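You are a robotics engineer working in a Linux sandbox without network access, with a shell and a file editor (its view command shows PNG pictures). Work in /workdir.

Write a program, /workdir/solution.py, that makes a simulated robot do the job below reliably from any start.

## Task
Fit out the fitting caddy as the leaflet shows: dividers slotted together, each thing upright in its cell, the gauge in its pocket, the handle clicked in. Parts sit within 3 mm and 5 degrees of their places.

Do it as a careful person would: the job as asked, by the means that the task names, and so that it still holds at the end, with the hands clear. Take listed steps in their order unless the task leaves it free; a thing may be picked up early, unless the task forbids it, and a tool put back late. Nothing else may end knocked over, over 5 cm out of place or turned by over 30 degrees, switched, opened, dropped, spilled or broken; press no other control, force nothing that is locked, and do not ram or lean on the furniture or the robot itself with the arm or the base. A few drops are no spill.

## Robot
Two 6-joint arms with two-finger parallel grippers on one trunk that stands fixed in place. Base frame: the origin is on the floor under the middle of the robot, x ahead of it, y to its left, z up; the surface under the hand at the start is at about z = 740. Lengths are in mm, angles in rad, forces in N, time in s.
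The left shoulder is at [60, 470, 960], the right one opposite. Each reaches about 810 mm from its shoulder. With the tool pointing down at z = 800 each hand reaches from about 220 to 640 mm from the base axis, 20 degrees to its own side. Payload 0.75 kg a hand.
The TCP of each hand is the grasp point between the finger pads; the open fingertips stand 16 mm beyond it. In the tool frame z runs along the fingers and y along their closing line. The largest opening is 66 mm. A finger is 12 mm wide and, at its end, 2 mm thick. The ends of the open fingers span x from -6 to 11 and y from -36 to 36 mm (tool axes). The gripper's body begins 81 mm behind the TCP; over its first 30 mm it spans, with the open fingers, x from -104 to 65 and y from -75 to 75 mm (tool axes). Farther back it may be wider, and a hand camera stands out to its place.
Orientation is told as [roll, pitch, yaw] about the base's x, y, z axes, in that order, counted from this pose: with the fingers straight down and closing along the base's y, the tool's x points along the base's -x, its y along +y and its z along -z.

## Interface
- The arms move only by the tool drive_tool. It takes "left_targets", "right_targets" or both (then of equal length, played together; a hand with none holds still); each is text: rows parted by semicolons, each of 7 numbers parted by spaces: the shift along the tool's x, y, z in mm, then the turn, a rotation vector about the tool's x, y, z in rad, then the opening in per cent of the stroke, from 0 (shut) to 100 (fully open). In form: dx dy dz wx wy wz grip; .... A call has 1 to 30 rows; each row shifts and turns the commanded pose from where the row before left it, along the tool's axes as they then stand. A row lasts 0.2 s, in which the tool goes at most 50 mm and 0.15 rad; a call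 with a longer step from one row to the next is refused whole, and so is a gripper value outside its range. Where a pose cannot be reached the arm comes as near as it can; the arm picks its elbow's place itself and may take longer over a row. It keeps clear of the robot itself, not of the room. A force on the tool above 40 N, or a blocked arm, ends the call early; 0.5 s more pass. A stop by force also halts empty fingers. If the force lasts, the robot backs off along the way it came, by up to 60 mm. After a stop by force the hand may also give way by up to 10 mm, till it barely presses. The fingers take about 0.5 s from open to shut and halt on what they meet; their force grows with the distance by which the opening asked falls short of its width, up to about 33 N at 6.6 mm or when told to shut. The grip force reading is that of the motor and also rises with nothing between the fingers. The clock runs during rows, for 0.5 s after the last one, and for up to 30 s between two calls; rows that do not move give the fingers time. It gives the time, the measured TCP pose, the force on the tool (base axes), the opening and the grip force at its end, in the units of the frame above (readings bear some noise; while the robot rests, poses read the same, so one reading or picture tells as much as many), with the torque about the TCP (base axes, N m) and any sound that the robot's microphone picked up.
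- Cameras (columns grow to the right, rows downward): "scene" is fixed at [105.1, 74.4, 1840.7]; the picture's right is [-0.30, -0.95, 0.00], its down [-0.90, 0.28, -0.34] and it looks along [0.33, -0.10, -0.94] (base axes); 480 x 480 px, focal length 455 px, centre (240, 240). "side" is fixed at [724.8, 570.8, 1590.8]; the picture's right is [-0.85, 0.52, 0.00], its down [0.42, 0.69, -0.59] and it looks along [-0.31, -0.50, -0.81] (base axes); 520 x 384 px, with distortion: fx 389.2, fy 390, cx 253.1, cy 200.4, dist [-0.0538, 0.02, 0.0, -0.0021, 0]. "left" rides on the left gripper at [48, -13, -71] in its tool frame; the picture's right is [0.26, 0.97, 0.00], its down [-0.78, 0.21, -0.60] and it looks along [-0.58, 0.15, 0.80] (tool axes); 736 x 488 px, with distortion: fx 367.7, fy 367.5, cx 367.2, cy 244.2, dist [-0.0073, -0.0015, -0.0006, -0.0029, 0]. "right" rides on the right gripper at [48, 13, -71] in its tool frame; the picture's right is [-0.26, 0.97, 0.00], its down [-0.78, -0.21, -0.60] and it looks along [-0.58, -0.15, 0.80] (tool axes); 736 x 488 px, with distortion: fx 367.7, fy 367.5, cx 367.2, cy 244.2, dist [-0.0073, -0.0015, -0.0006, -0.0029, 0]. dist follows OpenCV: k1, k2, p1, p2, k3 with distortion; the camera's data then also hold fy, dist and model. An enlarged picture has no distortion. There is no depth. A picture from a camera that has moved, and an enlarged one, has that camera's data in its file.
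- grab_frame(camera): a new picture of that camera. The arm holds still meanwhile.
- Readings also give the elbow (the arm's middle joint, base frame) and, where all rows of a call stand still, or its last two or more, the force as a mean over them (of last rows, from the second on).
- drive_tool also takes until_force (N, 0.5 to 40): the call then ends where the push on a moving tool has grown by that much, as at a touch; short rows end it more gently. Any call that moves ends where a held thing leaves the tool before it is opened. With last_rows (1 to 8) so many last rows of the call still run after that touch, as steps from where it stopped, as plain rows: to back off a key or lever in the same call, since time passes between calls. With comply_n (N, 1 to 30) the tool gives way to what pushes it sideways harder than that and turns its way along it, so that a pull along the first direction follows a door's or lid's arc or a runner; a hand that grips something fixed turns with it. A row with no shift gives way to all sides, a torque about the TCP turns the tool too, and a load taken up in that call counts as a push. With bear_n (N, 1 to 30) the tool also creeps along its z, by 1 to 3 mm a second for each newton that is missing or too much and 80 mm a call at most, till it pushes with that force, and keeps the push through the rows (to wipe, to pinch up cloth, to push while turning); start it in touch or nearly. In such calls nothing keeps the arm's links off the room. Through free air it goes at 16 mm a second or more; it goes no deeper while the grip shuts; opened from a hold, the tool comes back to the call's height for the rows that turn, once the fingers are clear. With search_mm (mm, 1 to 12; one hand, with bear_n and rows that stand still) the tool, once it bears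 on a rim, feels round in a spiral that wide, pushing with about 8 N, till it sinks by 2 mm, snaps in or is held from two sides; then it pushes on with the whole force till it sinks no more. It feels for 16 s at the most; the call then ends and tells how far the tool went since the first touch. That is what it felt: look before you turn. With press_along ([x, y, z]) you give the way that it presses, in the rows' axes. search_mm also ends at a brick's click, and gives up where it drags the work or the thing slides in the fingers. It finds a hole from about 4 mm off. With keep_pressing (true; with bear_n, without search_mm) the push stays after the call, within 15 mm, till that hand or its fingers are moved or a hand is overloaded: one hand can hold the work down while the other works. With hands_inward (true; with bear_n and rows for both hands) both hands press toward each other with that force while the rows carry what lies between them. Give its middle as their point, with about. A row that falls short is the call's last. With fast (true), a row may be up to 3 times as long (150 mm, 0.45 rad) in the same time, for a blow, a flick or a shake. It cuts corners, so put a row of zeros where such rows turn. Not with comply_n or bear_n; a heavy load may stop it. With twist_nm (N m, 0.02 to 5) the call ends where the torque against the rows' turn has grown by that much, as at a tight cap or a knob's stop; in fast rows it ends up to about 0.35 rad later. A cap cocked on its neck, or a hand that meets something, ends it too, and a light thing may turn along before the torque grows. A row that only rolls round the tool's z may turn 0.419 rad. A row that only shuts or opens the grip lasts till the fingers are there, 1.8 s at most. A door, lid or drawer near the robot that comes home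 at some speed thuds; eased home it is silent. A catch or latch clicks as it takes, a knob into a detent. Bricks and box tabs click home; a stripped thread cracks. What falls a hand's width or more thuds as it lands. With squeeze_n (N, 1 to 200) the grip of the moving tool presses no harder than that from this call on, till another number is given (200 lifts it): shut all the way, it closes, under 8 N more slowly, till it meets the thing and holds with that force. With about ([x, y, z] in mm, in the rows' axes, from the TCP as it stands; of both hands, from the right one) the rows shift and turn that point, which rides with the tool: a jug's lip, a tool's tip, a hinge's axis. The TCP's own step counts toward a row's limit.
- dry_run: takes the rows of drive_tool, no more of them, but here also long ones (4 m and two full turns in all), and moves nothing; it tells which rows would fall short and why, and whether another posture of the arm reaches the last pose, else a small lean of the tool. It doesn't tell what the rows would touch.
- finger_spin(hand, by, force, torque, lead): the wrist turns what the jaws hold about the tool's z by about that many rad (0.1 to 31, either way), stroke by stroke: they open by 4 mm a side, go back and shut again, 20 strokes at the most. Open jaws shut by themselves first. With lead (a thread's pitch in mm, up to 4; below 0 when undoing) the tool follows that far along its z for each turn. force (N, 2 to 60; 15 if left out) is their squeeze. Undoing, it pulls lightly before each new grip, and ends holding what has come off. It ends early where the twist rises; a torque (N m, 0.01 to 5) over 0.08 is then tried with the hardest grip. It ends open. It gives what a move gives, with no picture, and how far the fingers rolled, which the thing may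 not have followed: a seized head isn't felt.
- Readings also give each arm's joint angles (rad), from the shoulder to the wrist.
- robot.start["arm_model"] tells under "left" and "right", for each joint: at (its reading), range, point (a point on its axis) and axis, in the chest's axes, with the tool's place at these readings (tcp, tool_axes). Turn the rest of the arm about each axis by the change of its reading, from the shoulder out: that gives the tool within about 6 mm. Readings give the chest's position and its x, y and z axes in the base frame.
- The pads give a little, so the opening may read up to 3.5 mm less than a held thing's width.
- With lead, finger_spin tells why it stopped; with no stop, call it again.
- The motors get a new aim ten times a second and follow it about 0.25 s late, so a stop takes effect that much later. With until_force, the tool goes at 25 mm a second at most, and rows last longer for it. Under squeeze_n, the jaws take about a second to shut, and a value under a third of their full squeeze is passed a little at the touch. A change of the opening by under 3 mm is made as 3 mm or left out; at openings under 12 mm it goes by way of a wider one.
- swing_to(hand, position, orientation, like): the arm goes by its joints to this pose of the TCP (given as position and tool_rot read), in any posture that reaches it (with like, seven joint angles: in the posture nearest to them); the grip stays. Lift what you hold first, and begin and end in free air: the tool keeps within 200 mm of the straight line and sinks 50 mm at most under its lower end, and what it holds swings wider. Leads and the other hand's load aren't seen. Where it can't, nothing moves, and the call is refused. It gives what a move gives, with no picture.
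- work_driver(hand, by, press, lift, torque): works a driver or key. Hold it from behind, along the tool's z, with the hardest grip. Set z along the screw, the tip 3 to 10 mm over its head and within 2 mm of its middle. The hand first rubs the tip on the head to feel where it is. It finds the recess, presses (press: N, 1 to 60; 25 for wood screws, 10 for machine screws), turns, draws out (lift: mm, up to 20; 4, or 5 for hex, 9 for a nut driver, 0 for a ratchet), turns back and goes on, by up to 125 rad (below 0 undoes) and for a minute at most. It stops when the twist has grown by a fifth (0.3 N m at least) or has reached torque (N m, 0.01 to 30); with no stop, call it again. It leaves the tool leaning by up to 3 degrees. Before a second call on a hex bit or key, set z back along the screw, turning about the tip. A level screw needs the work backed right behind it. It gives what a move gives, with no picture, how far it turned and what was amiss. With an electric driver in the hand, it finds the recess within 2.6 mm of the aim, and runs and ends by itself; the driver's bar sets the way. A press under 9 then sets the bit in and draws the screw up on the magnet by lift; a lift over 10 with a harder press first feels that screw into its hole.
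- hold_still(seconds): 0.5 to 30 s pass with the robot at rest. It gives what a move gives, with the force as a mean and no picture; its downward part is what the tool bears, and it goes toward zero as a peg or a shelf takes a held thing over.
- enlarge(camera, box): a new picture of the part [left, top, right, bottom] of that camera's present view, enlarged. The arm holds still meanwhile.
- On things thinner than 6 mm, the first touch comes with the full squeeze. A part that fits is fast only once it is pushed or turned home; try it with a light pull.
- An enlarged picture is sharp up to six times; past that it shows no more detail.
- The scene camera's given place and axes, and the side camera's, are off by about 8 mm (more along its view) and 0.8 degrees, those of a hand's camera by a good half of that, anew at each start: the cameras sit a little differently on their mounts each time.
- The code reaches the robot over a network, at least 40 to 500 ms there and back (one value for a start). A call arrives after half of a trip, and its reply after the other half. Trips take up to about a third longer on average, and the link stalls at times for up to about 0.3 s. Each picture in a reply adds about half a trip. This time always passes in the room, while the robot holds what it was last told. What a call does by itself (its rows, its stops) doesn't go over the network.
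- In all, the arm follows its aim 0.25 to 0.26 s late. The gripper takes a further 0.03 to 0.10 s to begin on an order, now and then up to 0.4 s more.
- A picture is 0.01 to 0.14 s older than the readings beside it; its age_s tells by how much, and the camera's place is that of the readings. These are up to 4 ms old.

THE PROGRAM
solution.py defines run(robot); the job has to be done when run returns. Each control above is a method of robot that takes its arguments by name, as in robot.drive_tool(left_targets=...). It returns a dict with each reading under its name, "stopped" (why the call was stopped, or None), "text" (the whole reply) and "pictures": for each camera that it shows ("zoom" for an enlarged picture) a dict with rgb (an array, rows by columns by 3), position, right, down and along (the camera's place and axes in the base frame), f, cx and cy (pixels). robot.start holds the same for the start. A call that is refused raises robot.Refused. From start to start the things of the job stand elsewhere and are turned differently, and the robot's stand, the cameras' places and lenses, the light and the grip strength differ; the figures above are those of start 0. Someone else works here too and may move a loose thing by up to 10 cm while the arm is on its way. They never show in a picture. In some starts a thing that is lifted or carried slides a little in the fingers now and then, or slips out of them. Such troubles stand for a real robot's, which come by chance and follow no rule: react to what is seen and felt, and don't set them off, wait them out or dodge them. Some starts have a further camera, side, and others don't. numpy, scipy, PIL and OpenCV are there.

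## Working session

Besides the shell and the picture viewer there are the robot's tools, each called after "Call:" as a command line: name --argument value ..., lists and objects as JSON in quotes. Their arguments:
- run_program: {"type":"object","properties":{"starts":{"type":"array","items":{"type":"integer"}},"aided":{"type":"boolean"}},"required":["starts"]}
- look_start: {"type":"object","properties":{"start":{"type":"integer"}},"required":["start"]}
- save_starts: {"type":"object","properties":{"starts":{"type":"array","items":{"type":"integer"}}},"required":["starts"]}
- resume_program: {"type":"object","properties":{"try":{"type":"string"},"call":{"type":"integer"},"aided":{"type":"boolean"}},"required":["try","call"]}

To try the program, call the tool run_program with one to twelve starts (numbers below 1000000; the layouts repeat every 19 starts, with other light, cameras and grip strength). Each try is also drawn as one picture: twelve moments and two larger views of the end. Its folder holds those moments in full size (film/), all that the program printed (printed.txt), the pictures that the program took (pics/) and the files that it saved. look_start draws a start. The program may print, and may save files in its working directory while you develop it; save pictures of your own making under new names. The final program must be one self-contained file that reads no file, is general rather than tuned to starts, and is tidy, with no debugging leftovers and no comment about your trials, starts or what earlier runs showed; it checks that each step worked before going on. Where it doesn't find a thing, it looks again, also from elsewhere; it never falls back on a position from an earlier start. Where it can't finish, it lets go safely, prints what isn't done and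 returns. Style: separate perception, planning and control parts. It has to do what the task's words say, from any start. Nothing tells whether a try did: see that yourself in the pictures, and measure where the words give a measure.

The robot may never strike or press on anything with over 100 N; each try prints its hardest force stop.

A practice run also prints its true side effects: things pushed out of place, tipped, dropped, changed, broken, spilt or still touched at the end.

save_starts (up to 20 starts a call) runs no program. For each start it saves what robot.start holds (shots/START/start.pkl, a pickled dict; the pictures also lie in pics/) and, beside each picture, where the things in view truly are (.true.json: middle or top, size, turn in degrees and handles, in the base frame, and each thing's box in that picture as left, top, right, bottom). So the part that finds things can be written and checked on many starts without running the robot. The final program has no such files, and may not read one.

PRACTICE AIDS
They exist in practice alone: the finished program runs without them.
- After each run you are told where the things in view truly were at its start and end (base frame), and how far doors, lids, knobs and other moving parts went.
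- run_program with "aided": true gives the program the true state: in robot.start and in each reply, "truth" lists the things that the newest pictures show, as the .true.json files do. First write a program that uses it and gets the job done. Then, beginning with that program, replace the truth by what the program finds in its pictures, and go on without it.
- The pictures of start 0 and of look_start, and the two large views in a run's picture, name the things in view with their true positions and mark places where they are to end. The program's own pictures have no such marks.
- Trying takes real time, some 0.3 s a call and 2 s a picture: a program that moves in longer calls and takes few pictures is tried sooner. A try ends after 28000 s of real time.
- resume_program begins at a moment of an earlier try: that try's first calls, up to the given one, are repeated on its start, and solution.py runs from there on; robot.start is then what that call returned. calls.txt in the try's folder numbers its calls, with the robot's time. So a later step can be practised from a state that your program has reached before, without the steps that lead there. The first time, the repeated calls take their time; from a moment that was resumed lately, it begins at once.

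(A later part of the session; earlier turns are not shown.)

```bash
cd /workdir; cat lib/plan.py; cat lib/kin.py
```

```text
from eyes import *

# ======================================================================================
# Planning: room for the hand, grips, routes, and where the other hand watches from.
# ======================================================================================

PADS = np.array([3.5, 0, 9])            # where the fingers bear on a thing, in the tool's frame
LEANS = np.array([0, 12, -12, 21, -21, 28, 35, 41]) * DEG
RIGHTING_LEANS = np.array([35, 45, 55]) * DEG       # for a thing that lies on its side
LEAFLET = np.array([-np.sin(60 * DEG), 0, np.cos(60 * DEG)])    # the normal of its leaning face
CRUISING_ROOM = 36.0                    # the soft arms stray this far at the most while they travel
HANDING_OVER = 3.0                      # what it costs to pass a thing on to the other arm

# `start` and `goal` are the twins of the part's poses for which the grip holds.
Transfer = collections.namedtuple('Transfer', 'cost arm grip start goal')


def along_edges(points, spacing):
    """Points on all lines between these points."""
    return np.vstack([np.linspace(a, b, int(norm(b - a) / spacing) + 2) for a, b in itertools.combinations(points, 2)])


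@functools.lru_cache(maxsize=None)
def hand_points(gap, side):
    """Points on the hand, and the room that each should keep for what isn't known of its turn."""
    clouds = [along_edges(solid.points, 4 if solid.material == 'finger' else 16) for solid in hand_solids(gap, side)]
    points = np.vstack(clouds)
    points = points[np.unique((points / 2.5).round(), axis=0, return_index=True)[1]]
    return points, 0.05 * np.maximum(-points[:, 2], 0)


def leaning(yaw, lean, point=(0, 0, 0)):
    """The hand with its pads at the point, turned by the yaw, its fingers leaning toward +x."""
    R = turn(Z * yaw) @ turn(-Y * lean) @ DOWN
    return pose(R, point - R @ PADS)


def twins(part, T):
    """The poses in which the part looks as it does at T."""
    return [T @ upright(0, 0, 0, yaw) for yaw in np.arange(0, 2 * np.pi - 0.01, part.period or 15 * DEG)]


class Planner:
    def __init__(self, kit, eyes):
        self.kit, self.eyes, self.arms = kit, eyes, eyes.arms
        self.table = None                   # an outline within which there surely is table

    def other(self, arm):
        return self.arms[1 - self.arms.index(arm)]

    def obstacles(self, arm, without=None):
        return [part for part in self.eyes.known if part is not without and arm.hand not in part.chain()] + [PLATFORM]

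    def room(self, points, margins, bodies, reach, limit=25.0):
        """The least distance of the points from the bodies, the table and the leaflet, which may
        stand just behind the handle's stand or behind x = reach."""
        foot = np.array([max(reach + 35, self.kit.stand.p[0] + 60), 0, TABLE])
        behind = np.maximum((points - foot) @ LEAFLET, points[:, 2] - 1015)
        least = min(limit, (np.minimum(points[:, 2] - TABLE, behind) - margins).min())
        low, high = points.min(0), points.max(0)
        for body in bodies:
            centre = apply(body.T, body.centre)
            if norm(centre - np.clip(centre, low, high)) > body.radius + least + 8:
                continue
            near = norm(points - centre, axis=1) < body.radius + least + margins
            if isinstance(body, Part):
                near &= points[:, 2] < corners(body)[:, 2].max() + least + margins
            if near.any():
                least = min(least, (body.distance(points[near]) - margins[near]).min())
        return least

    def hand_room(self, arm, T, gap, bodies, reach, limit=25.0):
        points, margins = hand_points(round(gap), arm.side)
        return self.room(apply(T, points), margins, bodies, reach, limit)

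    def pose_cost(self, arm, T, gap, bodies):
        """How awkward it is to have the hand there; infinite where it can't be."""
        if arm.kinematics.ease(arm.kinematics.inverse(T)) < -0.05:
            return np.inf
        q = arm.joints_for(T)
        ease = min(arm.kinematics.ease(q), arm.kinematics.ease(arm.joints_for(shift(0, 0, 50) @ T)) + 0.03)
        room = self.hand_room(arm, T, gap, bodies, T[0, 3], 12.0) if ease > 0.05 else -1
        if room < 0:
            return np.inf
        return (max(0.3 - ease, 0) / 0.12) ** 2 + (4 / (room + 1)) ** 2 + 0.3 * q[FOREARM] ** 2 + 0.12 * q[ROLL] ** 2

    def opening(self, arm, part, T, play):
        """How wide the fingers may stand around the part, with the hand at T."""
        bodies = self.obstacles(arm, part)
        gaps = np.minimum(part.width + np.linspace(play, 5, 7), STROKE)
        return next((gap for gap in gaps if self.hand_room(arm, T, gap, bodies, T[0, 3]) > 1.5), gaps[-1])

    def nearest_place(self, arm, part):
        """The twin of the held part's place that the hand gets to most easily."""
        bodies, caddy = self.obstacles(arm), self.kit.caddy
        return min(twins(part, part.place), key=lambda place: (
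            self.pose_cost(arm, caddy.T @ place @ inv(part.local), part.width + part.play[1], bodies),
            norm(rotvec((inv(part.T) @ caddy.T @ place)[:3, :3]))))

    def grips(self, part, start):
        """Poses of the hand in the part's frame, each with its cost."""
        if tilt_of(start) > 1:
            return [(abs(lean - 45 * DEG), leaning(0, lean, (0, 0, min(part.grip_height, 0.62 * part.height))))
                    for lean in RIGHTING_LEANS]
        return [((np.hypot(lean, roll) / (25 * DEG)) ** 2 + abs(x) / 40,
                 pose(turn(X * roll), (x, 0, part.grip_height)) @ leaning(0, lean))
                for lean in LEANS for x in part.grip_places for roll in part.grip_rolls]

    def transfer(self, arm, part, start, goal, bound=np.inf):
        """The best way, if any costs less than the bound, for this arm to bring the part from the
        start to the goal (None: only to take hold of it)."""
        bodies, best = self.obstacles(arm, part), Transfer(bound, None, None, None, None)
        stops = [(start, part.play[part.parent is self.kit.caddy])] + [(goal, part.play[1])] * (goal is not None)
        for cost, grip in sorted(self.grips(part, start), key=lambda option: option[0]):
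            ends = [None, None]
            for k, (T, play) in reversed(list(enumerate(stops))):
                if cost < best.cost:
                    extra, ends[k] = min(((self.pose_cost(arm, twin @ grip, part.width + play, bodies), twin)
                                          for twin in twins(part, T)), key=lambda option: option[0])
                    cost += extra
            if cost < best.cost:
                best = Transfer(cost, arm, grip, *ends)
        return best

    def cheapest(self, part, start, goal, bound=np.inf):
        best = Transfer(bound, None, None, None, None)
        for arm in sorted(self.arms, key=lambda arm: norm(arm.kinematics.shoulder - start[:3, 3])):
            best = min(best, self.transfer(arm, part, start, goal, best.cost), key=lambda way: way.cost)
        return best

    def next_transfer(self, part):
        """Straight to the part's place (True), or to a spot on the table where it is taken anew (False)."""
        goal = self.kit.caddy.T @ part.place
        upright_now = tilt_of(part.T) < 1
        best = self.cheapest(part, part.T, goal) if upright_now else Transfer(np.inf, None, None, None, None)
        direct = True
        if part in self.kit.things and best.cost > HANDING_OVER + 2:
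            for spot in self.free_spots(part)[:3 if np.isfinite(best.cost) else 6]:
                second = self.cheapest(part, spot, goal, best.cost - HANDING_OVER)
                if second.arm:
                    first = self.cheapest(part, part.T, spot, best.cost - HANDING_OVER - second.cost)
                    if first.arm:
                        best, direct = first._replace(cost=first.cost + second.cost + HANDING_OVER), False
        return best, direct

    def rack_slide(self, plate):
        """How far the rack has to slide along itself, toward the robot, to bring the plate well within reach."""
        rack, best = self.kit.rack, (np.inf, 0)
        home, others = rack.T, [body for body in self.obstacles(self.arms[0]) if rack not in body.chain()]
        for distance in np.array([0, 25, 45, 65, 90]) * -np.sign(home[0, 1]):
            rack.T = home @ shift(0, distance, 0)
            outline = np.vstack([along_edges(corners(part), 15) for part in self.eyes.family(rack)[1:]])
            if distance and min(body.distance(outline).min() for body in others) < 6:
                break
            cost = self.cheapest(plate, plate.T, self.kit.caddy.T @ plate.place).cost
            best = min(best, (cost + (abs(distance) / 30 + 2) * (distance != 0), distance))
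            if best[0] < abs(distance) / 30 + 3:
                break
        rack.T = home
        return best[1]

    def free_spots(self, part):
        """Poses on the table with room around them, first those that both arms reach best."""
        grid = np.array(list(itertools.product(range(240, 560, 15), range(-300, 300, 15), [TABLE + 4])), float)
        room = np.min([body.distance(grid) for body in self.obstacles(self.arms[0], part)], axis=0)
        edges = self.table.equations
        on_table = (grid[:, :2] @ edges[:, :2].T + edges[:, 2]).max(1) < -15
        reach = np.max([norm(grid - arm.kinematics.shoulder, axis=1) for arm in self.arms], axis=0)
        cost, spots = np.where(on_table & (room > 36), reach - 1.2 * np.minimum(room, 60), np.inf), []
        while np.isfinite(cost.min()) and len(spots) < 6:
            x, y, _ = point = grid[cost.argmin()]
            spots += [upright(x, y, TABLE, yaw_of(self.kit.caddy.T))]
            cost[norm(grid - point, axis=1) < 40] = np.inf
        return spots

    def route(self, arm, goal):
        """Legs of joint angles that take the hand, and what it holds, clear of everything to the goal."""
        kinematics, other = arm.kinematics, self.other(arm)
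        points, margins = hand_points(round(max(arm.gap, arm.opening)), arm.side)
        if arm.held:
            cloud = apply(inv(arm.hand.T), along_edges(corners(arm.held), 15))
            points, margins = np.vstack([points, cloud]), np.r_[margins, 0.04 * norm(cloud, axis=1)]
        ends = [arm.q, goal]
        errors = [arm.error.predict(q)[0] for q in ends]
        reach = max(kinematics.forward(q)[0, 3] for q in ends)
        bodies, best = self.obstacles(arm), (-np.inf, None)

        def room(q, share):
            T = nudged(kinematics.forward(q), errors[0] + share * (errors[1] - errors[0]))
            return min(self.room(apply(T, points), margins, bodies, reach, CRUISING_ROOM), self.apart(arm, q, T, (other.hand, other.limbs)) - 5)

        low = min(kinematics.forward(q)[2, 3] for q in ends)
        for lift, tuck in itertools.product((0, 25, 50, 80, 120, 170, 240), (0, 120)):
            raised = [[lifted(kinematics, q, z) for z in np.linspace(0, max(low + lift - kinematics.forward(q)[2, 3], 0), 6)]
                      for q in ends]
            way = blend(kinematics, raised[0][-1], raised[1][-1], tuck)
            if min(kinematics.ease(q) for q in raised[0] + raised[1] + way) < min(0, *map(kinematics.ease, ends)) - 1e-6:
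                continue
            least = min(room(q, k / len(way)) for k, q in enumerate(way))
            if least > best[0] + 2:
                best = (least, [leg for leg in (raised[0], way, raised[1][::-1]) if abs(leg[0] - leg[-1]).max() > 1e-3])
            if least > CRUISING_ROOM - 2:
                break
        return best[1] if best[0] > 12 else None

    def apart(self, arm, q, T, bodies):
        """The distance between the arm, at these joints with its hand at T, and the other arm's bodies."""
        elbow, wrist = arm.kinematics.links(q)[1][[ELBOW, WRIST]]
        points = np.vstack([apply(T, hand_points(STROKE, arm.side)[0][::12]), np.linspace(elbow, wrist, 8)])
        margins = np.r_[np.zeros(len(points) - 8), np.full(8, 45)]
        return min((body.distance(points) - margins).min() for body in bodies)

    def aimed(self, arm, target, azimuth, elevation, distance):
        """Joint angles at which the arm's camera sees the target between its open fingers."""
        mount = arm.camera.local
        ray = turn(Z * azimuth) @ turn(-Y * elevation) @ -X
        R = Rotation.align_vectors([ray, np.cross(Z, ray)], [mount[:3, :3] @ window(arm), Y], [np.inf, 1])[0].as_matrix()
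        return arm.joints_for(pose(R, target - distance * ray - R @ mount[:3, 3]))

    def clear(self, arm, q, other_bodies):
        T = arm.hand_at(q)
        return (arm.kinematics.ease(q) > 0.1 and self.hand_room(arm, T, STROKE, self.obstacles(arm), 0) > 20
                and self.apart(arm, q, T, other_bodies) > 70)

    def overview(self, arm, target):
        """Joint angles for a steep look at the target from the arm's own side, if there are any."""
        other, home = self.other(arm), arm.kinematics.shoulder - target
        for elevation, distance, aside in itertools.product((62, 52, 42), (340, 420), (0, -25, 25)):
            q = self.aimed(arm, target, np.arctan2(home[1], home[0]) + aside * DEG * arm.side, elevation * DEG, distance)
            if self.clear(arm, q, (other.hand, other.limbs)):
                return q
        return None

    def viewpoint(self, observer, part, T):
        """Joint angles from which the observer sees the caddy and the held part well, once that is at T."""
        worker, stages = self.other(observer), []
        for height in (12, 75):
            hand = shift(0, 0, height) @ T @ inv(part.local)
            stages += [Body('hand', worker.hand.solids, hand), Body('arm', worker.limb_solids(worker.joints_for(hand)))]
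        marks = [apply(shift(0, 0, 25) @ T @ inv(part.T), along_edges(corners(part, 1), 25)),
                 along_edges(corners(self.kit.caddy)[1::2], 25)]
        target = (2 * marks[0].mean(0) + marks[1].mean(0)) / 3
        options = [observer.q] + [self.aimed(observer, target, azimuth * DEG * observer.side, elevation * DEG, distance)
                                  for azimuth in range(54, 200, 18) for elevation, distance in ((33, 440), (45, 420), (58, 400))]
        best = (-np.inf, None)
        for q in options:
            hand = Body('hand', hand_solids(STROKE, observer.side), observer.hand_at(q))
            camera = hand.T @ observer.camera.local
            eye, ray = camera[:3, 3], unit(target - camera[:3, 3])
            if ray @ camera[:3, :3] @ window(observer) < 0.96 or norm(eye - target) > 520 or not self.clear(observer, q, stages):
                continue
            seen = [np.mean(cast(stages[:2] + [hand] + hiding, eye, unit(points - eye))[0] > norm(points - eye, axis=1))
                    for points, hiding in zip(marks, (self.obstacles(worker, part), []))]
            across = abs(ray @ T[:3, 1]) if part.radius > 60 else 0.55
            worth = seen[0] + 0.6 * seen[1] - 0.3 * abs(ray[2]) - 0.8 * (across - 0.55) ** 2 + 0.1 * (q is observer.q)
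            best = max(best, (worth, q), key=lambda option: option[0])
        return best[1]


def window(arm):
    """The line of sight between the open fingers, in the camera's frame."""
    return unit([-0.09 * arm.side, 0.12, 1])


def lifted(kinematics, q, height):
    """The joints for the same pose higher up, drawn back as far as the arm's length demands."""
    T, wrist = kinematics.forward(q), kinematics.links(q)[1][WRIST] - kinematics.shoulder
    level = np.sqrt(max(max(norm(wrist), 590) ** 2 - (wrist[2] + height) ** 2, 0))
    back = max(norm(wrist[:2]) - level, 0) * unit(wrist[:2])
    return kinematics.inverse(shift(*-back, height) @ T)


def blend(kinematics, a, b, tuck):
    """From joints a to joints b, starting and stopping gently: the wrist goes straight, or bowed
    toward the shoulder by `tuck`, while its own joints turn evenly."""
    start, end = (kinematics.links(q)[1][WRIST] for q in (a, b))
    inward = unit((kinematics.shoulder - (start + end) / 2) * (X + Y))
    count = int(max(norm(end - start) / 26, abs(b - a).max() / 0.09)) + 2
    way = []
    for share in (1 - np.cos(np.linspace(0, np.pi, count + 1))) / 2:
        wrist = start + share * (end - start) + inward * tuck * 4 * share * (1 - share)
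        way.append(np.r_[kinematics.inverse(pose(DOWN, wrist - kinematics.HAND * Z))[:3], (a + share * (b - a))[3:]])
    return way
from find import *

# ======================================================================================
# Models of an arm: its kinematics, the lag of its soft joints, and where its hand truly is.
# ======================================================================================

JOINTS = [0, 1, 3, 4, 5, 6]             # the readings that belong to the six joints
WAIST, SHOULDER, ELBOW, FOREARM, WRIST, ROLL = range(6)


class Kinematics:
    """A waist, two links in an upright plane, and a wrist whose three axes meet."""

    UPPER, FORE, HAND = np.array([59.5, 0, 300]), 300.0, 199.7

    def __init__(self, model, chest):
        self.shoulder = np.add(model['point'][1], chest) * Z + np.multiply(model['point'][0], X + Y)
        self.sense = np.sign(model['axis'][0][2])
        self.limits = np.array(model['range'])[JOINTS]

    def links(self, q):
        """The tool's pose, and a point on each joint's axis with its direction."""
        R, axes = np.eye(3), []
        for angle, axis in zip(q, (self.sense * Z, Y, Y, self.sense * Z, Y, self.sense * Z)):
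            axes.append(R @ axis)
            R = R @ turn(axis * angle)
            if len(axes) == 2:
                elbow = self.shoulder + R @ self.UPPER
        wrist = elbow + self.FORE * self.sense * axes[FOREARM]
        points = [self.shoulder, self.shoulder, elbow, wrist, wrist, wrist]
        return pose(R, wrist + self.HAND * R[:, 2]), np.array(points), np.array(axes)

    def forward(self, q):
        return self.links(q)[0]

    def jacobian(self, q):
        T, points, axes = self.links(q)
        return np.vstack([np.cross(axes, T[:3, 3] - points).T, axes.T])

    def inverse(self, T):
        """The joints for this pose with the elbow up; a pose too far off gets a straight arm."""
        x, y, z = T[:3, 3] - self.HAND * T[:3, 2] - self.shoulder
        upper, kink = norm(self.UPPER), np.arctan2(self.UPPER[0], self.UPPER[2])
        bend = np.arccos(np.clip((x * x + y * y + z * z - upper ** 2 - self.FORE ** 2) / (2 * upper * self.FORE), -1, 1))
        waist = np.arctan2(y, x)
        shoulder = np.arctan2(np.hypot(x, y), z) - np.arctan2(self.FORE * np.sin(bend), upper + self.FORE * np.cos(bend)) - kink
        M = turn(-Y * (shoulder + bend + kink)) @ turn(-Z * waist) @ T[:3, :3]
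        return np.array([self.sense * waist, shoulder, bend + kink, self.sense * np.arctan2(M[1, 2], M[0, 2]),
                         np.arccos(np.clip(M[2, 2], -1, 1)), self.sense * np.arctan2(M[2, 1], -M[2, 0])])

    def ease(self, q):
        """The least angle that is left to a joint's limit, a straight elbow or a straight wrist."""
        return min((q - self.limits[:, 0]).min(), (self.limits[:, 1] - q).min(), q[ELBOW] - 0.42, q[WRIST] - 0.12)

    def levers(self, q):
        """For each joint, the levers (m) of the elbow, the wrist and the tool under gravity."""
        T, points, axes = self.links(q)
        weights = np.array([points[ELBOW], points[WRIST], T[:3, 3]])
        levers = np.einsum('jwk,jk->jw', np.cross(weights - points[:, None], -Z), axes) / 1000
        levers[ELBOW:, 0] = 0
        return levers


class Friction:
    """How far each joint rests from its command: gravity pulls it down, and friction holds it
    back by a band. What this leaves unexplained in the latest moves is kept as a bias."""

    SAG = np.array([[0, 0, 0], [17.5, 20, 12.5], [0, 16.2, 10.8], [0, 0, 80], [0, 0, 45], [0, 0, 0]]) / 1000
    BAND = np.array([2.4, 3.0, 6.0, 3.0, 3.0, 3.2]) / 1000

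    def __init__(self, kinematics):
        self.kinematics = kinematics
        self.bias = np.zeros(6)

    def sag_and_band(self, q):
        sag = (self.SAG * self.kinematics.levers(q)).sum(1)
        return sag + self.bias, self.BAND + 0.58 * abs(sag) * (np.arange(6) == SHOULDER)

    def command(self, q, push):
        """The command that brings the joints to q, where `push` is the way each moves (-1 to 1)."""
        sag, band = self.sag_and_band(q)
        return q - sag + push * band

    def learn(self, start, commands, reached):
        self.bias *= np.exp(-abs(reached - start))
        sag, band = self.sag_and_band(reached)
        q, moved = start, False
        for command in commands:
            moved = moved | (abs(command + sag - q) > band)
            q = np.clip(q, command + sag - band, command + sag + band)
        self.bias += 0.3 * moved * np.clip(reached - q, -0.008, 0.008)


class PoseError:
    """The twist from where the hand is read to where the cameras saw it: a Gaussian process
    over the joint angles, with offsets of the joints and of the tool as its trend."""

    OFFSETS = np.array([0.4, 0.6, 0.6, 1.5, 1.5, 1.5]) * DEG
    FIXED, LOCAL, NOISE = (np.repeat([mm, deg * DEG], 3) for mm, deg in ((6, 1.5), (2.5, 0.7), (1.0, 0.3)))

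    def __init__(self, kinematics):
        self.kinematics = kinematics
        self.samples = []

    def trend(self, q):
        axes = np.kron(np.eye(2), self.kinematics.forward(q)[:3, :3])
        return np.hstack([self.kinematics.jacobian(q) * self.OFFSETS, axes * self.FIXED, np.diag(self.FIXED)])

    def kernel(self, qs, trends, q, trend):
        near = np.exp(-0.5 * ((np.reshape(qs, (-1, 6)) - q) ** 2 @ [1, 1, 1, 0.4, 0.4, 0.2]) / 0.35 ** 2)
        return trends @ trend.T + np.kron(near[:, None], np.diag(self.LOCAL ** 2))

    def add(self, q, twist, doubt):
        """The newest sample is followed exactly, so that small moves after a look are true to it."""
        self.samples = [s for s in self.samples if norm(s[0] - q) > 0.1][-39:] + [(q, twist, doubt, self.trend(q))]
        self.qs, twists, doubts, trends = zip(*self.samples)
        self.trends = np.vstack(trends)
        K = np.hstack([self.kernel(self.qs, self.trends, q, trend) for q, trend in zip(self.qs, trends)])
        for i, doubt in enumerate(doubts):
            K[6 * i:6 * i + 6, 6 * i:6 * i + 6] += (doubt + np.diag(self.NOISE ** 2)) * (0.003 if i == len(doubts) - 1 else 1)
        self.inverse = np.linalg.inv(K)
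        self.weights = self.inverse @ np.concatenate(twists)

    def predict(self, q):
        """The twist at these joint angles, and its covariance."""
        trend = self.trend(q)
        prior = self.kernel([q], trend, q, trend) + np.diag((0.7 * self.NOISE) ** 2)
        if not self.samples:
            return np.zeros(6), prior
        k = self.kernel(self.qs, self.trends, q, trend)
        return k.T @ self.weights, prior - k.T @ self.inverse @ k
```

```bash
cd /workdir; cat lib/fit.py; cat lib/find.py
```

```text
from parts import *

# ======================================================================================
# Perception 1: cameras, and fitting the parts' edges to pictures.
# ======================================================================================


def features(rgb):
    """Log brightness and two log colour ratios: their steps don't depend on exposure or cast."""
    logs = np.log(np.asarray(rgb, np.float32) + 14)
    return logs @ np.array([[0.3, 1, 0], [0.5, -1, 1], [0.2, 0, -1]], np.float32)


TABLE_LOOK = features(COLOURS['table'])


def looks(materials, normals, glare=0.0):
    """The features expected of these faces: the light comes from above, and may glare."""
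    up = np.maximum(normals[:, 2:], 0)
    rgb = np.reshape([COLOURS[m] for m in materials], (-1, 3))
    return features(rgb + glare * up * (240 - rgb)) + 0.35 * (up - 1) * X


def camera_pose(picture):
    axes = np.array([picture['right'], picture['down'], picture['along']], float).T
    return pose(nearest_rotation(axes), picture['position'])


class View(Frame):
    """A picture with its lens; it rides on the camera's frame (axes: right, down, along)."""

    def __init__(self, picture, camera=None):
        super().__init__(camera.T if camera else camera_pose(picture), camera)
        self.rgb = np.ascontiguousarray(picture['rgb'], np.uint8)
        self.size = np.array(self.rgb.shape[1::-1])
        self.focal = np.array([picture['f'], picture.get('fy', picture['f'])])
        self.middle = np.array([picture['cx'], picture['cy']]) - 0.5
        self.dist = np.array(picture.get('dist', np.zeros(5)), float)
        self.image = features(cv2.GaussianBlur(self.rgb.astype(np.float32), (0, 0), 0.7))
        self.hidden = np.zeros(self.rgb.shape[:2], np.uint8)    # where the robot is in the way
        self.added = None

    def project(self, points):
        local = apply(inv(self.T), points)
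        x, y = (np.clip(local[..., i] / np.maximum(local[..., 2], 1e-3), -2.5, 2.5) for i in (0, 1))
        k1, k2, p1, p2, k3 = self.dist
        r = x * x + y * y
        gain = 1 + r * (k1 + r * (k2 + r * k3))
        bent = np.stack([x * gain + 2 * p1 * x * y + p2 * (r + 2 * x * x),
                         y * gain + 2 * p2 * x * y + p1 * (r + 2 * y * y)], -1)
        return bent * self.focal + self.middle

    def rays(self, pixels):
        flat = (np.reshape(pixels, (-1, 1, 2)) - self.middle) / self.focal
        if self.dist.any():
            flat = cv2.undistortPoints(flat, np.eye(3), self.dist)
        return unit(np.c_[flat[:, 0], np.ones(len(flat))]) @ self.T[:3, :3].T

    def at_height(self, pixels, height):
        rays = self.rays(pixels)
        return self.p + rays * (height - self.p[2]) / np.minimum(rays[:, 2:], -1e-3)

    def shows(self, pixels, margin=3):
        inside = ((pixels > margin) & (pixels < self.size - 1 - margin)).all(-1)
        x, y = (np.clip(pixels[..., i], 0, self.size[i] - 1).astype(int) for i in (0, 1))
        return inside & (self.hidden[y, x] == 0)

    def faces(self, body):
        """Whether any of the body may lie within the picture."""
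        x, y, z = apply(inv(self.T) @ body.T, body.centre)
        low, high = -self.middle / self.focal, (self.size - self.middle) / self.focal
        beyond = np.r_[(low * z - [x, y]) / np.hypot(1, low), ([x, y] - high * z) / np.hypot(1, high)]
        return beyond.max() < body.radius

    def tint(self):
        """What light and exposure add to the features, judged by the table top."""
        if self.added is None:
            pixels = np.stack(np.meshgrid(*(np.arange(4, n - 4, 9) for n in self.size)), -1).reshape(-1, 2)
            x, y, _ = self.at_height(pixels, TABLE).T
            excess = self.image[pixels[:, 1], pixels[:, 0]] - TABLE_LOOK
            likely = self.shows(pixels) & (norm(excess[:, 1:], axis=1) < 0.22) & (excess[:, 0] > -0.9)
            weight = likely * np.where((abs(x - 450) < 200) & (abs(y) < 600), 1, 0.05) + 1e-6
            self.added = np.quantile(excess, 0.5, axis=0, weights=weight, method='inverted_cdf')
        return self.added

    def hide(self, bodies, margin):
        """Mask what these bodies cover, and `margin` pixels around it."""
        cell = 6
        cols, rows = (np.arange(cell / 2, n + cell / 2, cell) for n in self.size)
        rays = self.rays(np.stack(np.meshgrid(cols, rows), -1))
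        covered = np.isfinite(cast(bodies, self.p, rays)[0]).reshape(len(rows), -1).astype(np.uint8)
        covered = covered.repeat(cell, 0).repeat(cell, 1)[:self.size[1], :self.size[0]]
        self.hidden |= cv2.dilate(covered, np.ones((2 * int(margin) + 1,) * 2, np.uint8))


class Edges:
    """Points on the edges of a body that a view should show, with the colour step expected
    across each; `bodies` are all that may hide it or lie behind it. Offsets are counted in
    grains: pixels, but no finer than the models are true."""

    GRAIN = 0.42

    def __init__(self, view, body, bodies, spacing=7.0):
        def grain_at(places):
            return np.maximum(self.GRAIN * view.focal[0] / norm(places - view.p, axis=1), 1)

        self.view, self.body = view, body
        eye = apply(inv(body.T), view.p)
        ends = apply(body.T, np.concatenate([s.segments(eye) for s in body.solids]))
        along = ends[:, 1] - ends[:, 0]
        lengths = norm(np.diff(view.project(ends), axis=1)[:, 0], axis=1) / grain_at(ends.mean(1))
        counts = np.clip(np.round(lengths / spacing), lengths > 0.7, 120).astype(int)
        line = np.repeat(np.arange(len(ends)), counts)
        part = (np.arange(len(line)) - (np.cumsum(counts) - counts)[line] + 0.5) / counts[line]
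        points = ends[line, 0] + along[line] * part[:, None]
        pixels, distance = view.project(points), norm(points - view.p, axis=1)
        keep = np.flatnonzero(view.shows(pixels) & ((points - view.p) @ view.T[:3, 2] > 15))
        keep = keep[cast(bodies, view.p, unit(points[keep] - view.p))[0] > distance[keep] - 0.3]
        self.count = len(keep)
        if not self.count:
            return
        line, points, pixels = line[keep], points[keep], pixels[keep]
        across = unit(view.project(points + 0.1 * unit(along[line])) - pixels) @ [[0, 1], [-1, 0]] * grain_at(points)[:, None]
        (d0, n0, m0, _), (d1, n1, m1, _) = (cast(bodies, view.p, view.rays(pixels + side * across))
                                            for side in (-1.3, 1.3))
        gap = abs(np.minimum(d0, 1e4) - np.minimum(d1, 1e4))
        plain = m0 == m1
        use = (~plain | ((n0 * n1).sum(1) < 0.6) | (gap > 12)) & (m0 != 'robot') & (m1 != 'robot')
        self.count = use.sum()
        self.line, self.part = line[use], part[keep][use]
        self.local = apply(inv(body.T), points[use])
        self.pixels, self.across = pixels[use], across[use]
        self.normal = self.across / (self.across ** 2).sum(1, keepdims=True)
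        self.step = looks(m1[use], n1[use]) - looks(m0[use], n0[use])
        self.weight = np.where(plain[use], 0.4, 1.0) * np.minimum(1, 1.5 * lengths / counts.clip(1) / spacing)[self.line]

    def offsets(self):
        """How far each point has moved along its normal since it was laid out."""
        return ((self.view.project(apply(self.body.T, self.local)) - self.pixels) * self.normal).sum(1)

    def slopes(self, frame):
        """The offsets per twist of a frame that carries the view or the body."""
        sign = (frame in self.body.chain()) - (frame in self.view.chain())
        points = apply(self.body.T, self.local)
        moved = self.view.project(points + 0.05 * np.eye(3)[:, None]) - self.view.project(points)
        g = (moved * self.normal).sum(2).T / 0.05 * sign
        return np.c_[g, np.cross(points - frame.p, g)]

    def search(self, reach):
        """Find the likeliest few edges in the picture along each normal, within `reach`."""
        places = np.arange(-int(reach) - 3, int(reach) + 4, dtype=float)
        grid = self.pixels[:, None] + places[:, None] * self.across[:, None]
        tangent = (self.across @ [[0, 1], [-1, 0]])[:, None]
        profile = sum(cv2.remap(self.view.image, (grid + k * tangent).astype(np.float32), None, cv2.INTER_LINEAR,
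                                borderMode=cv2.BORDER_REPLICATE) for k in (-1.6, 0, 1.6)) / 3
        sharp = norm((profile[:, 2:] - profile[:, :-2]) * [1, 0.6, 0.6], axis=2)
        before, here, after = sharp[:, 1:-3], sharp[:, 2:-2], sharp[:, 3:-1]
        step = (profile[:, 6:] + profile[:, 5:-1] - profile[:, 1:-5] - profile[:, :-6]) / 2
        expected = self.step[:, None]
        slack = np.c_[0.45 + 0.4 * abs(self.step[:, :1]), 0.12 + 0.4 * norm(self.step[:, 1:], axis=1)[:, None] * [1, 1]]
        likeness = np.exp(-0.5 * (((step - 0.85 * expected) / slack[:, None]) ** 2).sum(2))
        alike = (step * expected * [1, 3, 3]).sum(2) >= -0.02
        merit = here ** 2 / (here ** 2 + 0.05 ** 2) * (0.1 + 0.9 * likeness) * np.where(alike, 1, 0.4)
        merit *= (here >= before) & (here > after) & self.view.shows(grid[:, 3:-3])
        fine = places[3:-3] + 0.5 * (after - before) / np.maximum(2 * here - before - after, 1e-6)
        best = np.argsort(-merit, axis=1)[:, :2 + int(reach) // 8]
        self.found, self.merit = np.take_along_axis(fine, best, 1), np.take_along_axis(merit, best, 1)

    def match(self, offsets, blur):
        """For offsets (..., points): the misfit to the best edge nearby, and how good that is."""
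        misfit = self.found - offsets[..., None]
        merit = self.merit * np.exp(-0.5 * (misfit / blur) ** 2)
        best = merit.argmax(-1)[..., None]
        return np.take_along_axis(misfit, best, -1)[..., 0], np.take_along_axis(merit, best, -1)[..., 0] * self.weight

    def score(self, offsets, blur):
        """Summed merit for each row of offsets, by table."""
        cell = blur / 3
        half = int((abs(self.found[self.merit > 0]).max(initial=1) + 3 * blur) / cell)
        table = self.match(np.arange(-half, half + 1)[:, None] * cell + np.zeros(self.count), blur)[1]
        return table[np.clip(offsets / cell + half + 0.5, 0, 2 * half).astype(int), np.arange(self.count)].sum(1)


class Fit:
    """Moves the `free` views and bodies ({frame: spread}) until the edges of the `targets`
    lie on those in the views."""

    STIFFNESS = 0.35        # what one well matched edge point counts against the prior

    def __init__(self, views, targets, bodies, free):
        self.views, self.targets, self.bodies, self.free = views, targets, bodies, free
        self.prior = {frame: (frame.T, frame.local @ inv(frame.T)) for frame in free}
        bounds = np.cumsum([0] + [S.shape[1] for S in free.values()])
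        self.columns = {frame: slice(a, b) for frame, a, b in zip(free, bounds, bounds[1:])}
        self.state = np.zeros(bounds[-1])
        self.information = np.eye(bounds[-1])
        self.edges = []

    def lay_out(self, frames, targets, spacing):
        """The edges of the targets in each view that one of the frames moves against them."""
        edges = (Edges(view, body, self.bodies, spacing) for view in self.views for body in targets
                 if (set(view.chain()) ^ set(body.chain())) & set(frames) and view.faces(body))
        self.edges = [e for e in edges if e.count > 2]

    def slopes(self, edges):
        J = np.zeros((edges.count, len(self.state)))
        for frame in edges.view.chain() + edges.body.chain():
            if frame in self.free:
                J[:, self.columns[frame]] = edges.slopes(frame) @ self.free[frame]
        return J

    def adopt(self, state):
        self.state = state
        for frame, S in self.free.items():
            T, to_parent = self.prior[frame]
            frame.set_local(to_parent @ nudged(T, S @ state[self.columns[frame]]))

    def undo(self):
        self.adopt(0 * self.state)

    def explore(self, frames=None, targets=None):
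        """Search widely for some of the frames, by some of the edges: a population of poses is
        narrowed down on ever sharper edges."""
        self.lay_out(frames or self.free, targets or self.targets, 11.0)
        if not self.edges:
            return self
        active = np.r_[tuple(self.columns[frame] for frame in frames or self.free)]
        slopes, origin = [self.slopes(e)[:, active] for e in self.edges], -self.state[active]
        for e, J in zip(self.edges, slopes):
            e.search(min(3 * np.percentile(norm(J, axis=1), 90) + 4, 110))
        J = np.vstack(slopes)
        gram, eye = J.T @ J / len(J), np.eye(len(active))
        random = np.random.default_rng(0)
        crowd = np.vstack([0 * origin, 1.3 * random.normal(size=(1500, len(eye)))])
        blur = max(np.sqrt(np.trace(gram)) / 3, 1.5)
        while True:
            crowd = self.climb(self.best(crowd, origin, slopes, blur, 20, gram), origin, slopes, blur)
            if blur <= 1.5:
                break
            jitter = np.linalg.cholesky(np.linalg.inv(2 * eye + 2 * gram / blur ** 2))
            crowd = np.vstack([crowd, crowd.repeat(30, 0) + random.normal(size=(30 * len(crowd), len(eye))) @ jitter.T])
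            blur = max(blur / 2, 1.5)
        state = self.state.copy()
        state[active] += self.best(crowd, origin, slopes, blur, 1, gram)[0]
        self.adopt(state)
        return self

    def best(self, crowd, origin, slopes, blur, count, gram):
        """The highest scoring poses that differ from one another in the picture."""
        score = sum(e.score(crowd @ J.T, blur) for e, J in zip(self.edges, slopes))
        score = self.STIFFNESS * score - 0.5 * ((crowd - origin) ** 2).sum(1)
        crowd, chosen = crowd[np.argsort(-score)], []
        while len(crowd) and len(chosen) < count:
            chosen.append(crowd[0])
            apart = crowd - crowd[0]
            crowd = crowd[((apart @ gram) * apart).sum(1) > (0.7 * blur) ** 2]
        return np.array(chosen)

    def climb(self, crowd, origin, slopes, blur, rounds=4):
        J = np.vstack(slopes)
        for _ in range(rounds):
            misfit, merit = np.concatenate([e.match(crowd @ S.T, blur) for e, S in zip(self.edges, slopes)], 2)
            weighted = J.T * (merit * self.STIFFNESS / blur ** 2)[:, None]
            information = weighted @ J + np.eye(J.shape[1])
            pull = weighted @ misfit[..., None] - (crowd - origin)[..., None]
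            crowd = crowd + np.linalg.solve(information, pull)[..., 0]
        if J.shape[1] == len(self.state):
            self.information = information[0]
        return crowd

    def refine(self, blurs=(2.0, 1.1)):
        for blur in blurs:
            self.lay_out(self.free, self.targets, 7.0)
            if not self.edges:
                break
            for e in self.edges:
                e.search(3 * blur + 2)
            slopes = [self.slopes(e) for e in self.edges]
            self.adopt(self.state + self.climb(0 * self.state[None], -self.state, slopes, blur, 6)[0])
        return self

    def support(self, body=None, view=None):
        """Of the edges that should show: the share that was found, and their weight."""
        chosen = [e for e in self.edges if body in (None, e.body) and view in (None, e.view)]
        total = sum(e.weight.sum() for e in chosen)
        return sum(e.match(e.offsets(), 1.3)[1].sum() for e in chosen) / max(total, 1e-6), total

    def doubt(self, frame):
        """Covariance of the frame's twist."""
        S, columns = self.free[frame], self.columns[frame]
        return S @ np.linalg.inv(self.information)[columns, columns] @ S.T
from fit import *

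# ======================================================================================
# Perception 2: finding a part anywhere on the table.
# ======================================================================================

AREA = np.array([[190.0, -680.0], [900.0, 660.0]])      # where the table may be
FLAT = [0, 1, 5]                                        # the twists of a thing that stays on it


def colour_match(view, bodies, scene):
    """How well the colours on the bodies' visible faces agree with the picture (0 to 1), and
    the share of their faces that is in sight."""
    centres = np.concatenate([apply(b.T, b.centres) for b in bodies])
    reach = np.concatenate([b.radii for b in bodies]) * view.focal[0] / norm(centres - view.p, axis=1)
    pixels = view.project(centres)
    low, high = (pixels - reach[:, None]).min(0), (pixels + reach[:, None]).max(0)
    grid = low + np.random.default_rng(0).random((900 if bodies[0].radius < 60 else 4000, 2)) * (high - low)
    rays = view.rays(grid)
    depth, normal, material, _ = cast(bodies, view.p, rays)
    on = np.flatnonzero(np.isfinite(depth) & (material != 'print'))
    seen = on[view.shows(grid[on], 0) & (cast(scene, view.p, rays[on])[0] > depth[on] - 0.5)]
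    if len(seen) < 12:
        return 0.0, 0.0
    found = view.image[grid[seen, 1].astype(int), grid[seen, 0].astype(int)] - view.tint()
    matches = []
    for glare in (0, 0.15, 0.35):
        expected = looks(material[seen], normal[seen], glare)
        error, vivid = found - expected, norm(expected[:, 1:] - TABLE_LOOK[1:], axis=1)
        misfit = (error[:, 0] / (0.55 - 0.3 * normal[seen, 2].clip(0))) ** 2 + (norm(error[:, 1:], axis=1) / (0.09 + 0.25 * vivid)) ** 2
        matches.append(np.exp(-0.5 * misfit).mean() * (1 - glare / 2))
    return max(matches), len(seen) / len(on)


def top_view(views, height, cell, known=()):
    """The views' features on a level grid (rows along x, columns along y); later views win."""
    coarse = (np.arange(a + 3.5 * cell, b, 8 * cell) for a, b in AREA.T)
    grid = np.stack(np.meshgrid(*coarse, [height], indexing='ij'), -1)[:, :, 0]
    plan = np.zeros((8 * grid.shape[0], 8 * grid.shape[1], 3), np.float32) + TABLE_LOOK
    for view in views:
        pixels = np.where((grid - view.p) @ view.T[:3, 2:3] > 20, view.project(grid), -1e5)
        pixels = cv2.resize(pixels.astype(np.float32), None, fx=8, fy=8)
        seen = cv2.remap(1 - view.hidden, pixels, None, cv2.INTER_NEAREST)[..., None] > 0
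        np.copyto(plan, cv2.remap(view.image - view.tint(), pixels, None, cv2.INTER_LINEAR, borderMode=cv2.BORDER_REPLICATE), where=seen)
    for body in known:
        corners = apply(body.T, np.concatenate([s.segments(1e4 * X)[:, 0] for s in body.solids]))
        outline = views[0].at_height(views[0].project(corners), height)[:, :2]
        hull = cv2.convexHull(((outline - AREA[0]) / cell)[:, ::-1].round().astype(np.int32))
        cv2.fillConvexPoly(plan, hull, TABLE_LOOK.tolist())
    return plan


def candidates(bodies, views, known, rest, count):
    """Poses for bodies[0] (the others ride on it) where the table looks most like it from above.
    `rest` is its pose when it rests at the origin."""
    root, kept = bodies[0], bodies[0].local
    root.T = rest
    half = max(norm(apply(b.T, b.centre)[:2]) + b.radius for b in bodies) + 8
    cell = 1.3 if half < 70 else 4.0
    span = cell * np.arange(-int(half / cell), int(half / cell) + 1)
    eye = 1e5 * Z
    rays = unit(np.stack(np.meshgrid(span, span, [0], indexing='ij'), -1).reshape(-1, 3) - eye)
    depth, normal, material, _ = cast(bodies, eye, rays)
    root.local = kept
    solid = np.isfinite(depth)
    height = np.median(eye[2] + (depth * rays[:, 2])[solid])
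    pattern = looks(material, normal).astype(np.float32).reshape(len(span), -1, 3)
    pattern = np.log(cv2.GaussianBlur(np.exp(2 * pattern), (0, 0), 0.8)) / 2
    plan = top_view(views, TABLE + height, cell, known)
    mask = cv2.dilate(solid.reshape(len(span), -1).astype(np.float32), cv2.getStructuringElement(cv2.MORPH_ELLIPSE, (7, 7)))
    period = root.period if tilt_of(rest) < 0.1 else 2 * np.pi
    yaws = np.arange(0, max(period, 0.01), min(4.5 * cell / half, 0.3))
    scores = 0
    for share, detail in ((0.4, False), (0.6, True)) if half < 70 else ((1.0, False),):
        a, b = ((layer - (cv2.GaussianBlur(layer, (0, 0), 2.2) if detail else TABLE_LOOK)) * np.float32([1, 2, 2])
                for layer in (plan, pattern))
        a = np.pad(a, [[len(span) // 2] * 2] * 2 + [[0, 0]])
        energy, layers = (a * a).sum(2), []
        for yaw in yaws:
            spin = cv2.getRotationMatrix2D((len(span) // 2,) * 2, yaw / DEG, 1)
            turned, within = (cv2.warpAffine(c, spin, mask.shape) for c in (b * mask[..., None], mask))
            layers.append(2 * cv2.matchTemplate(a, turned, cv2.TM_CCORR)
                          / (cv2.matchTemplate(energy, within, cv2.TM_CCORR) + (turned ** 2).sum()))
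        scores += share * np.array(layers)
    best, which = np.max(scores, 0), np.argmax(scores, 0)
    found = []
    for _ in range(count):
        i, j = np.unravel_index(best.argmax(), best.shape)
        found.append((best[i, j], upright(*(AREA[0] + cell * np.array([i, j])), TABLE, yaws[which[i, j]]) @ rest))
        cv2.circle(best, (int(j), int(i)), int(0.6 * half / cell), -1, -1)
    return found


def sharpest(views, point, count=1):
    """The views that show the point largest and well inside their frames."""
    def worth(view):
        pixel, scale = view.project(point), view.focal[0] / norm(point - view.p)
        return scale * view.shows(pixel) * np.clip(np.minimum(pixel, view.size - pixel).min() / (40 * scale), 0, 1) ** 2
    return sorted(views, key=worth, reverse=True)[:count]


def credit(fit, bodies, unseen=0.0, least_sight=0.2):
    """How sure it is (0 to 1) that the fitted bodies are where they now stand; `unseen` if
    too little of them is in sight."""
    support = np.array([fit.support(body) for body in bodies])
    colour, sight = np.array([colour_match(view, bodies, fit.bodies) for view in fit.views]).T
    if support[:, 1].sum() < 8 or sight.max() < least_sight:
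        return unseen
    return np.sqrt(np.average(support[:, 0], weights=support[:, 1]) * np.average(colour, weights=sight))


def search(bodies, views, known, rests=(np.eye(4),), count=5):
    """Put bodies[0] where it fits the views best, and tell the credit of that."""
    root, trials = bodies[0], [(0.0, bodies[0].T)]
    for rest in rests:
        starts = [T for score, T in candidates(bodies, views, known, rest, count) if score > 0.3]
        if root.period > np.pi:
            starts = [T @ upright(0, 0, 0, half_turn) for T in starts[:2] for half_turn in (0, np.pi)]
        for T in starts:
            root.T = T
            chosen = sharpest(views, apply(T, root.centre), 1 + (root.radius > 60))
            freedom = spread(4 + root.radius / 30, 8 if root.radius < 60 else 2.5)[:, FLAT]
            fit = Fit(chosen, bodies, bodies + known, {root: freedom}).explore().refine()
            trials.append((credit(fit, bodies), root.T))
    best, root.T = max(trials, key=lambda trial: trial[0])
    return best
```

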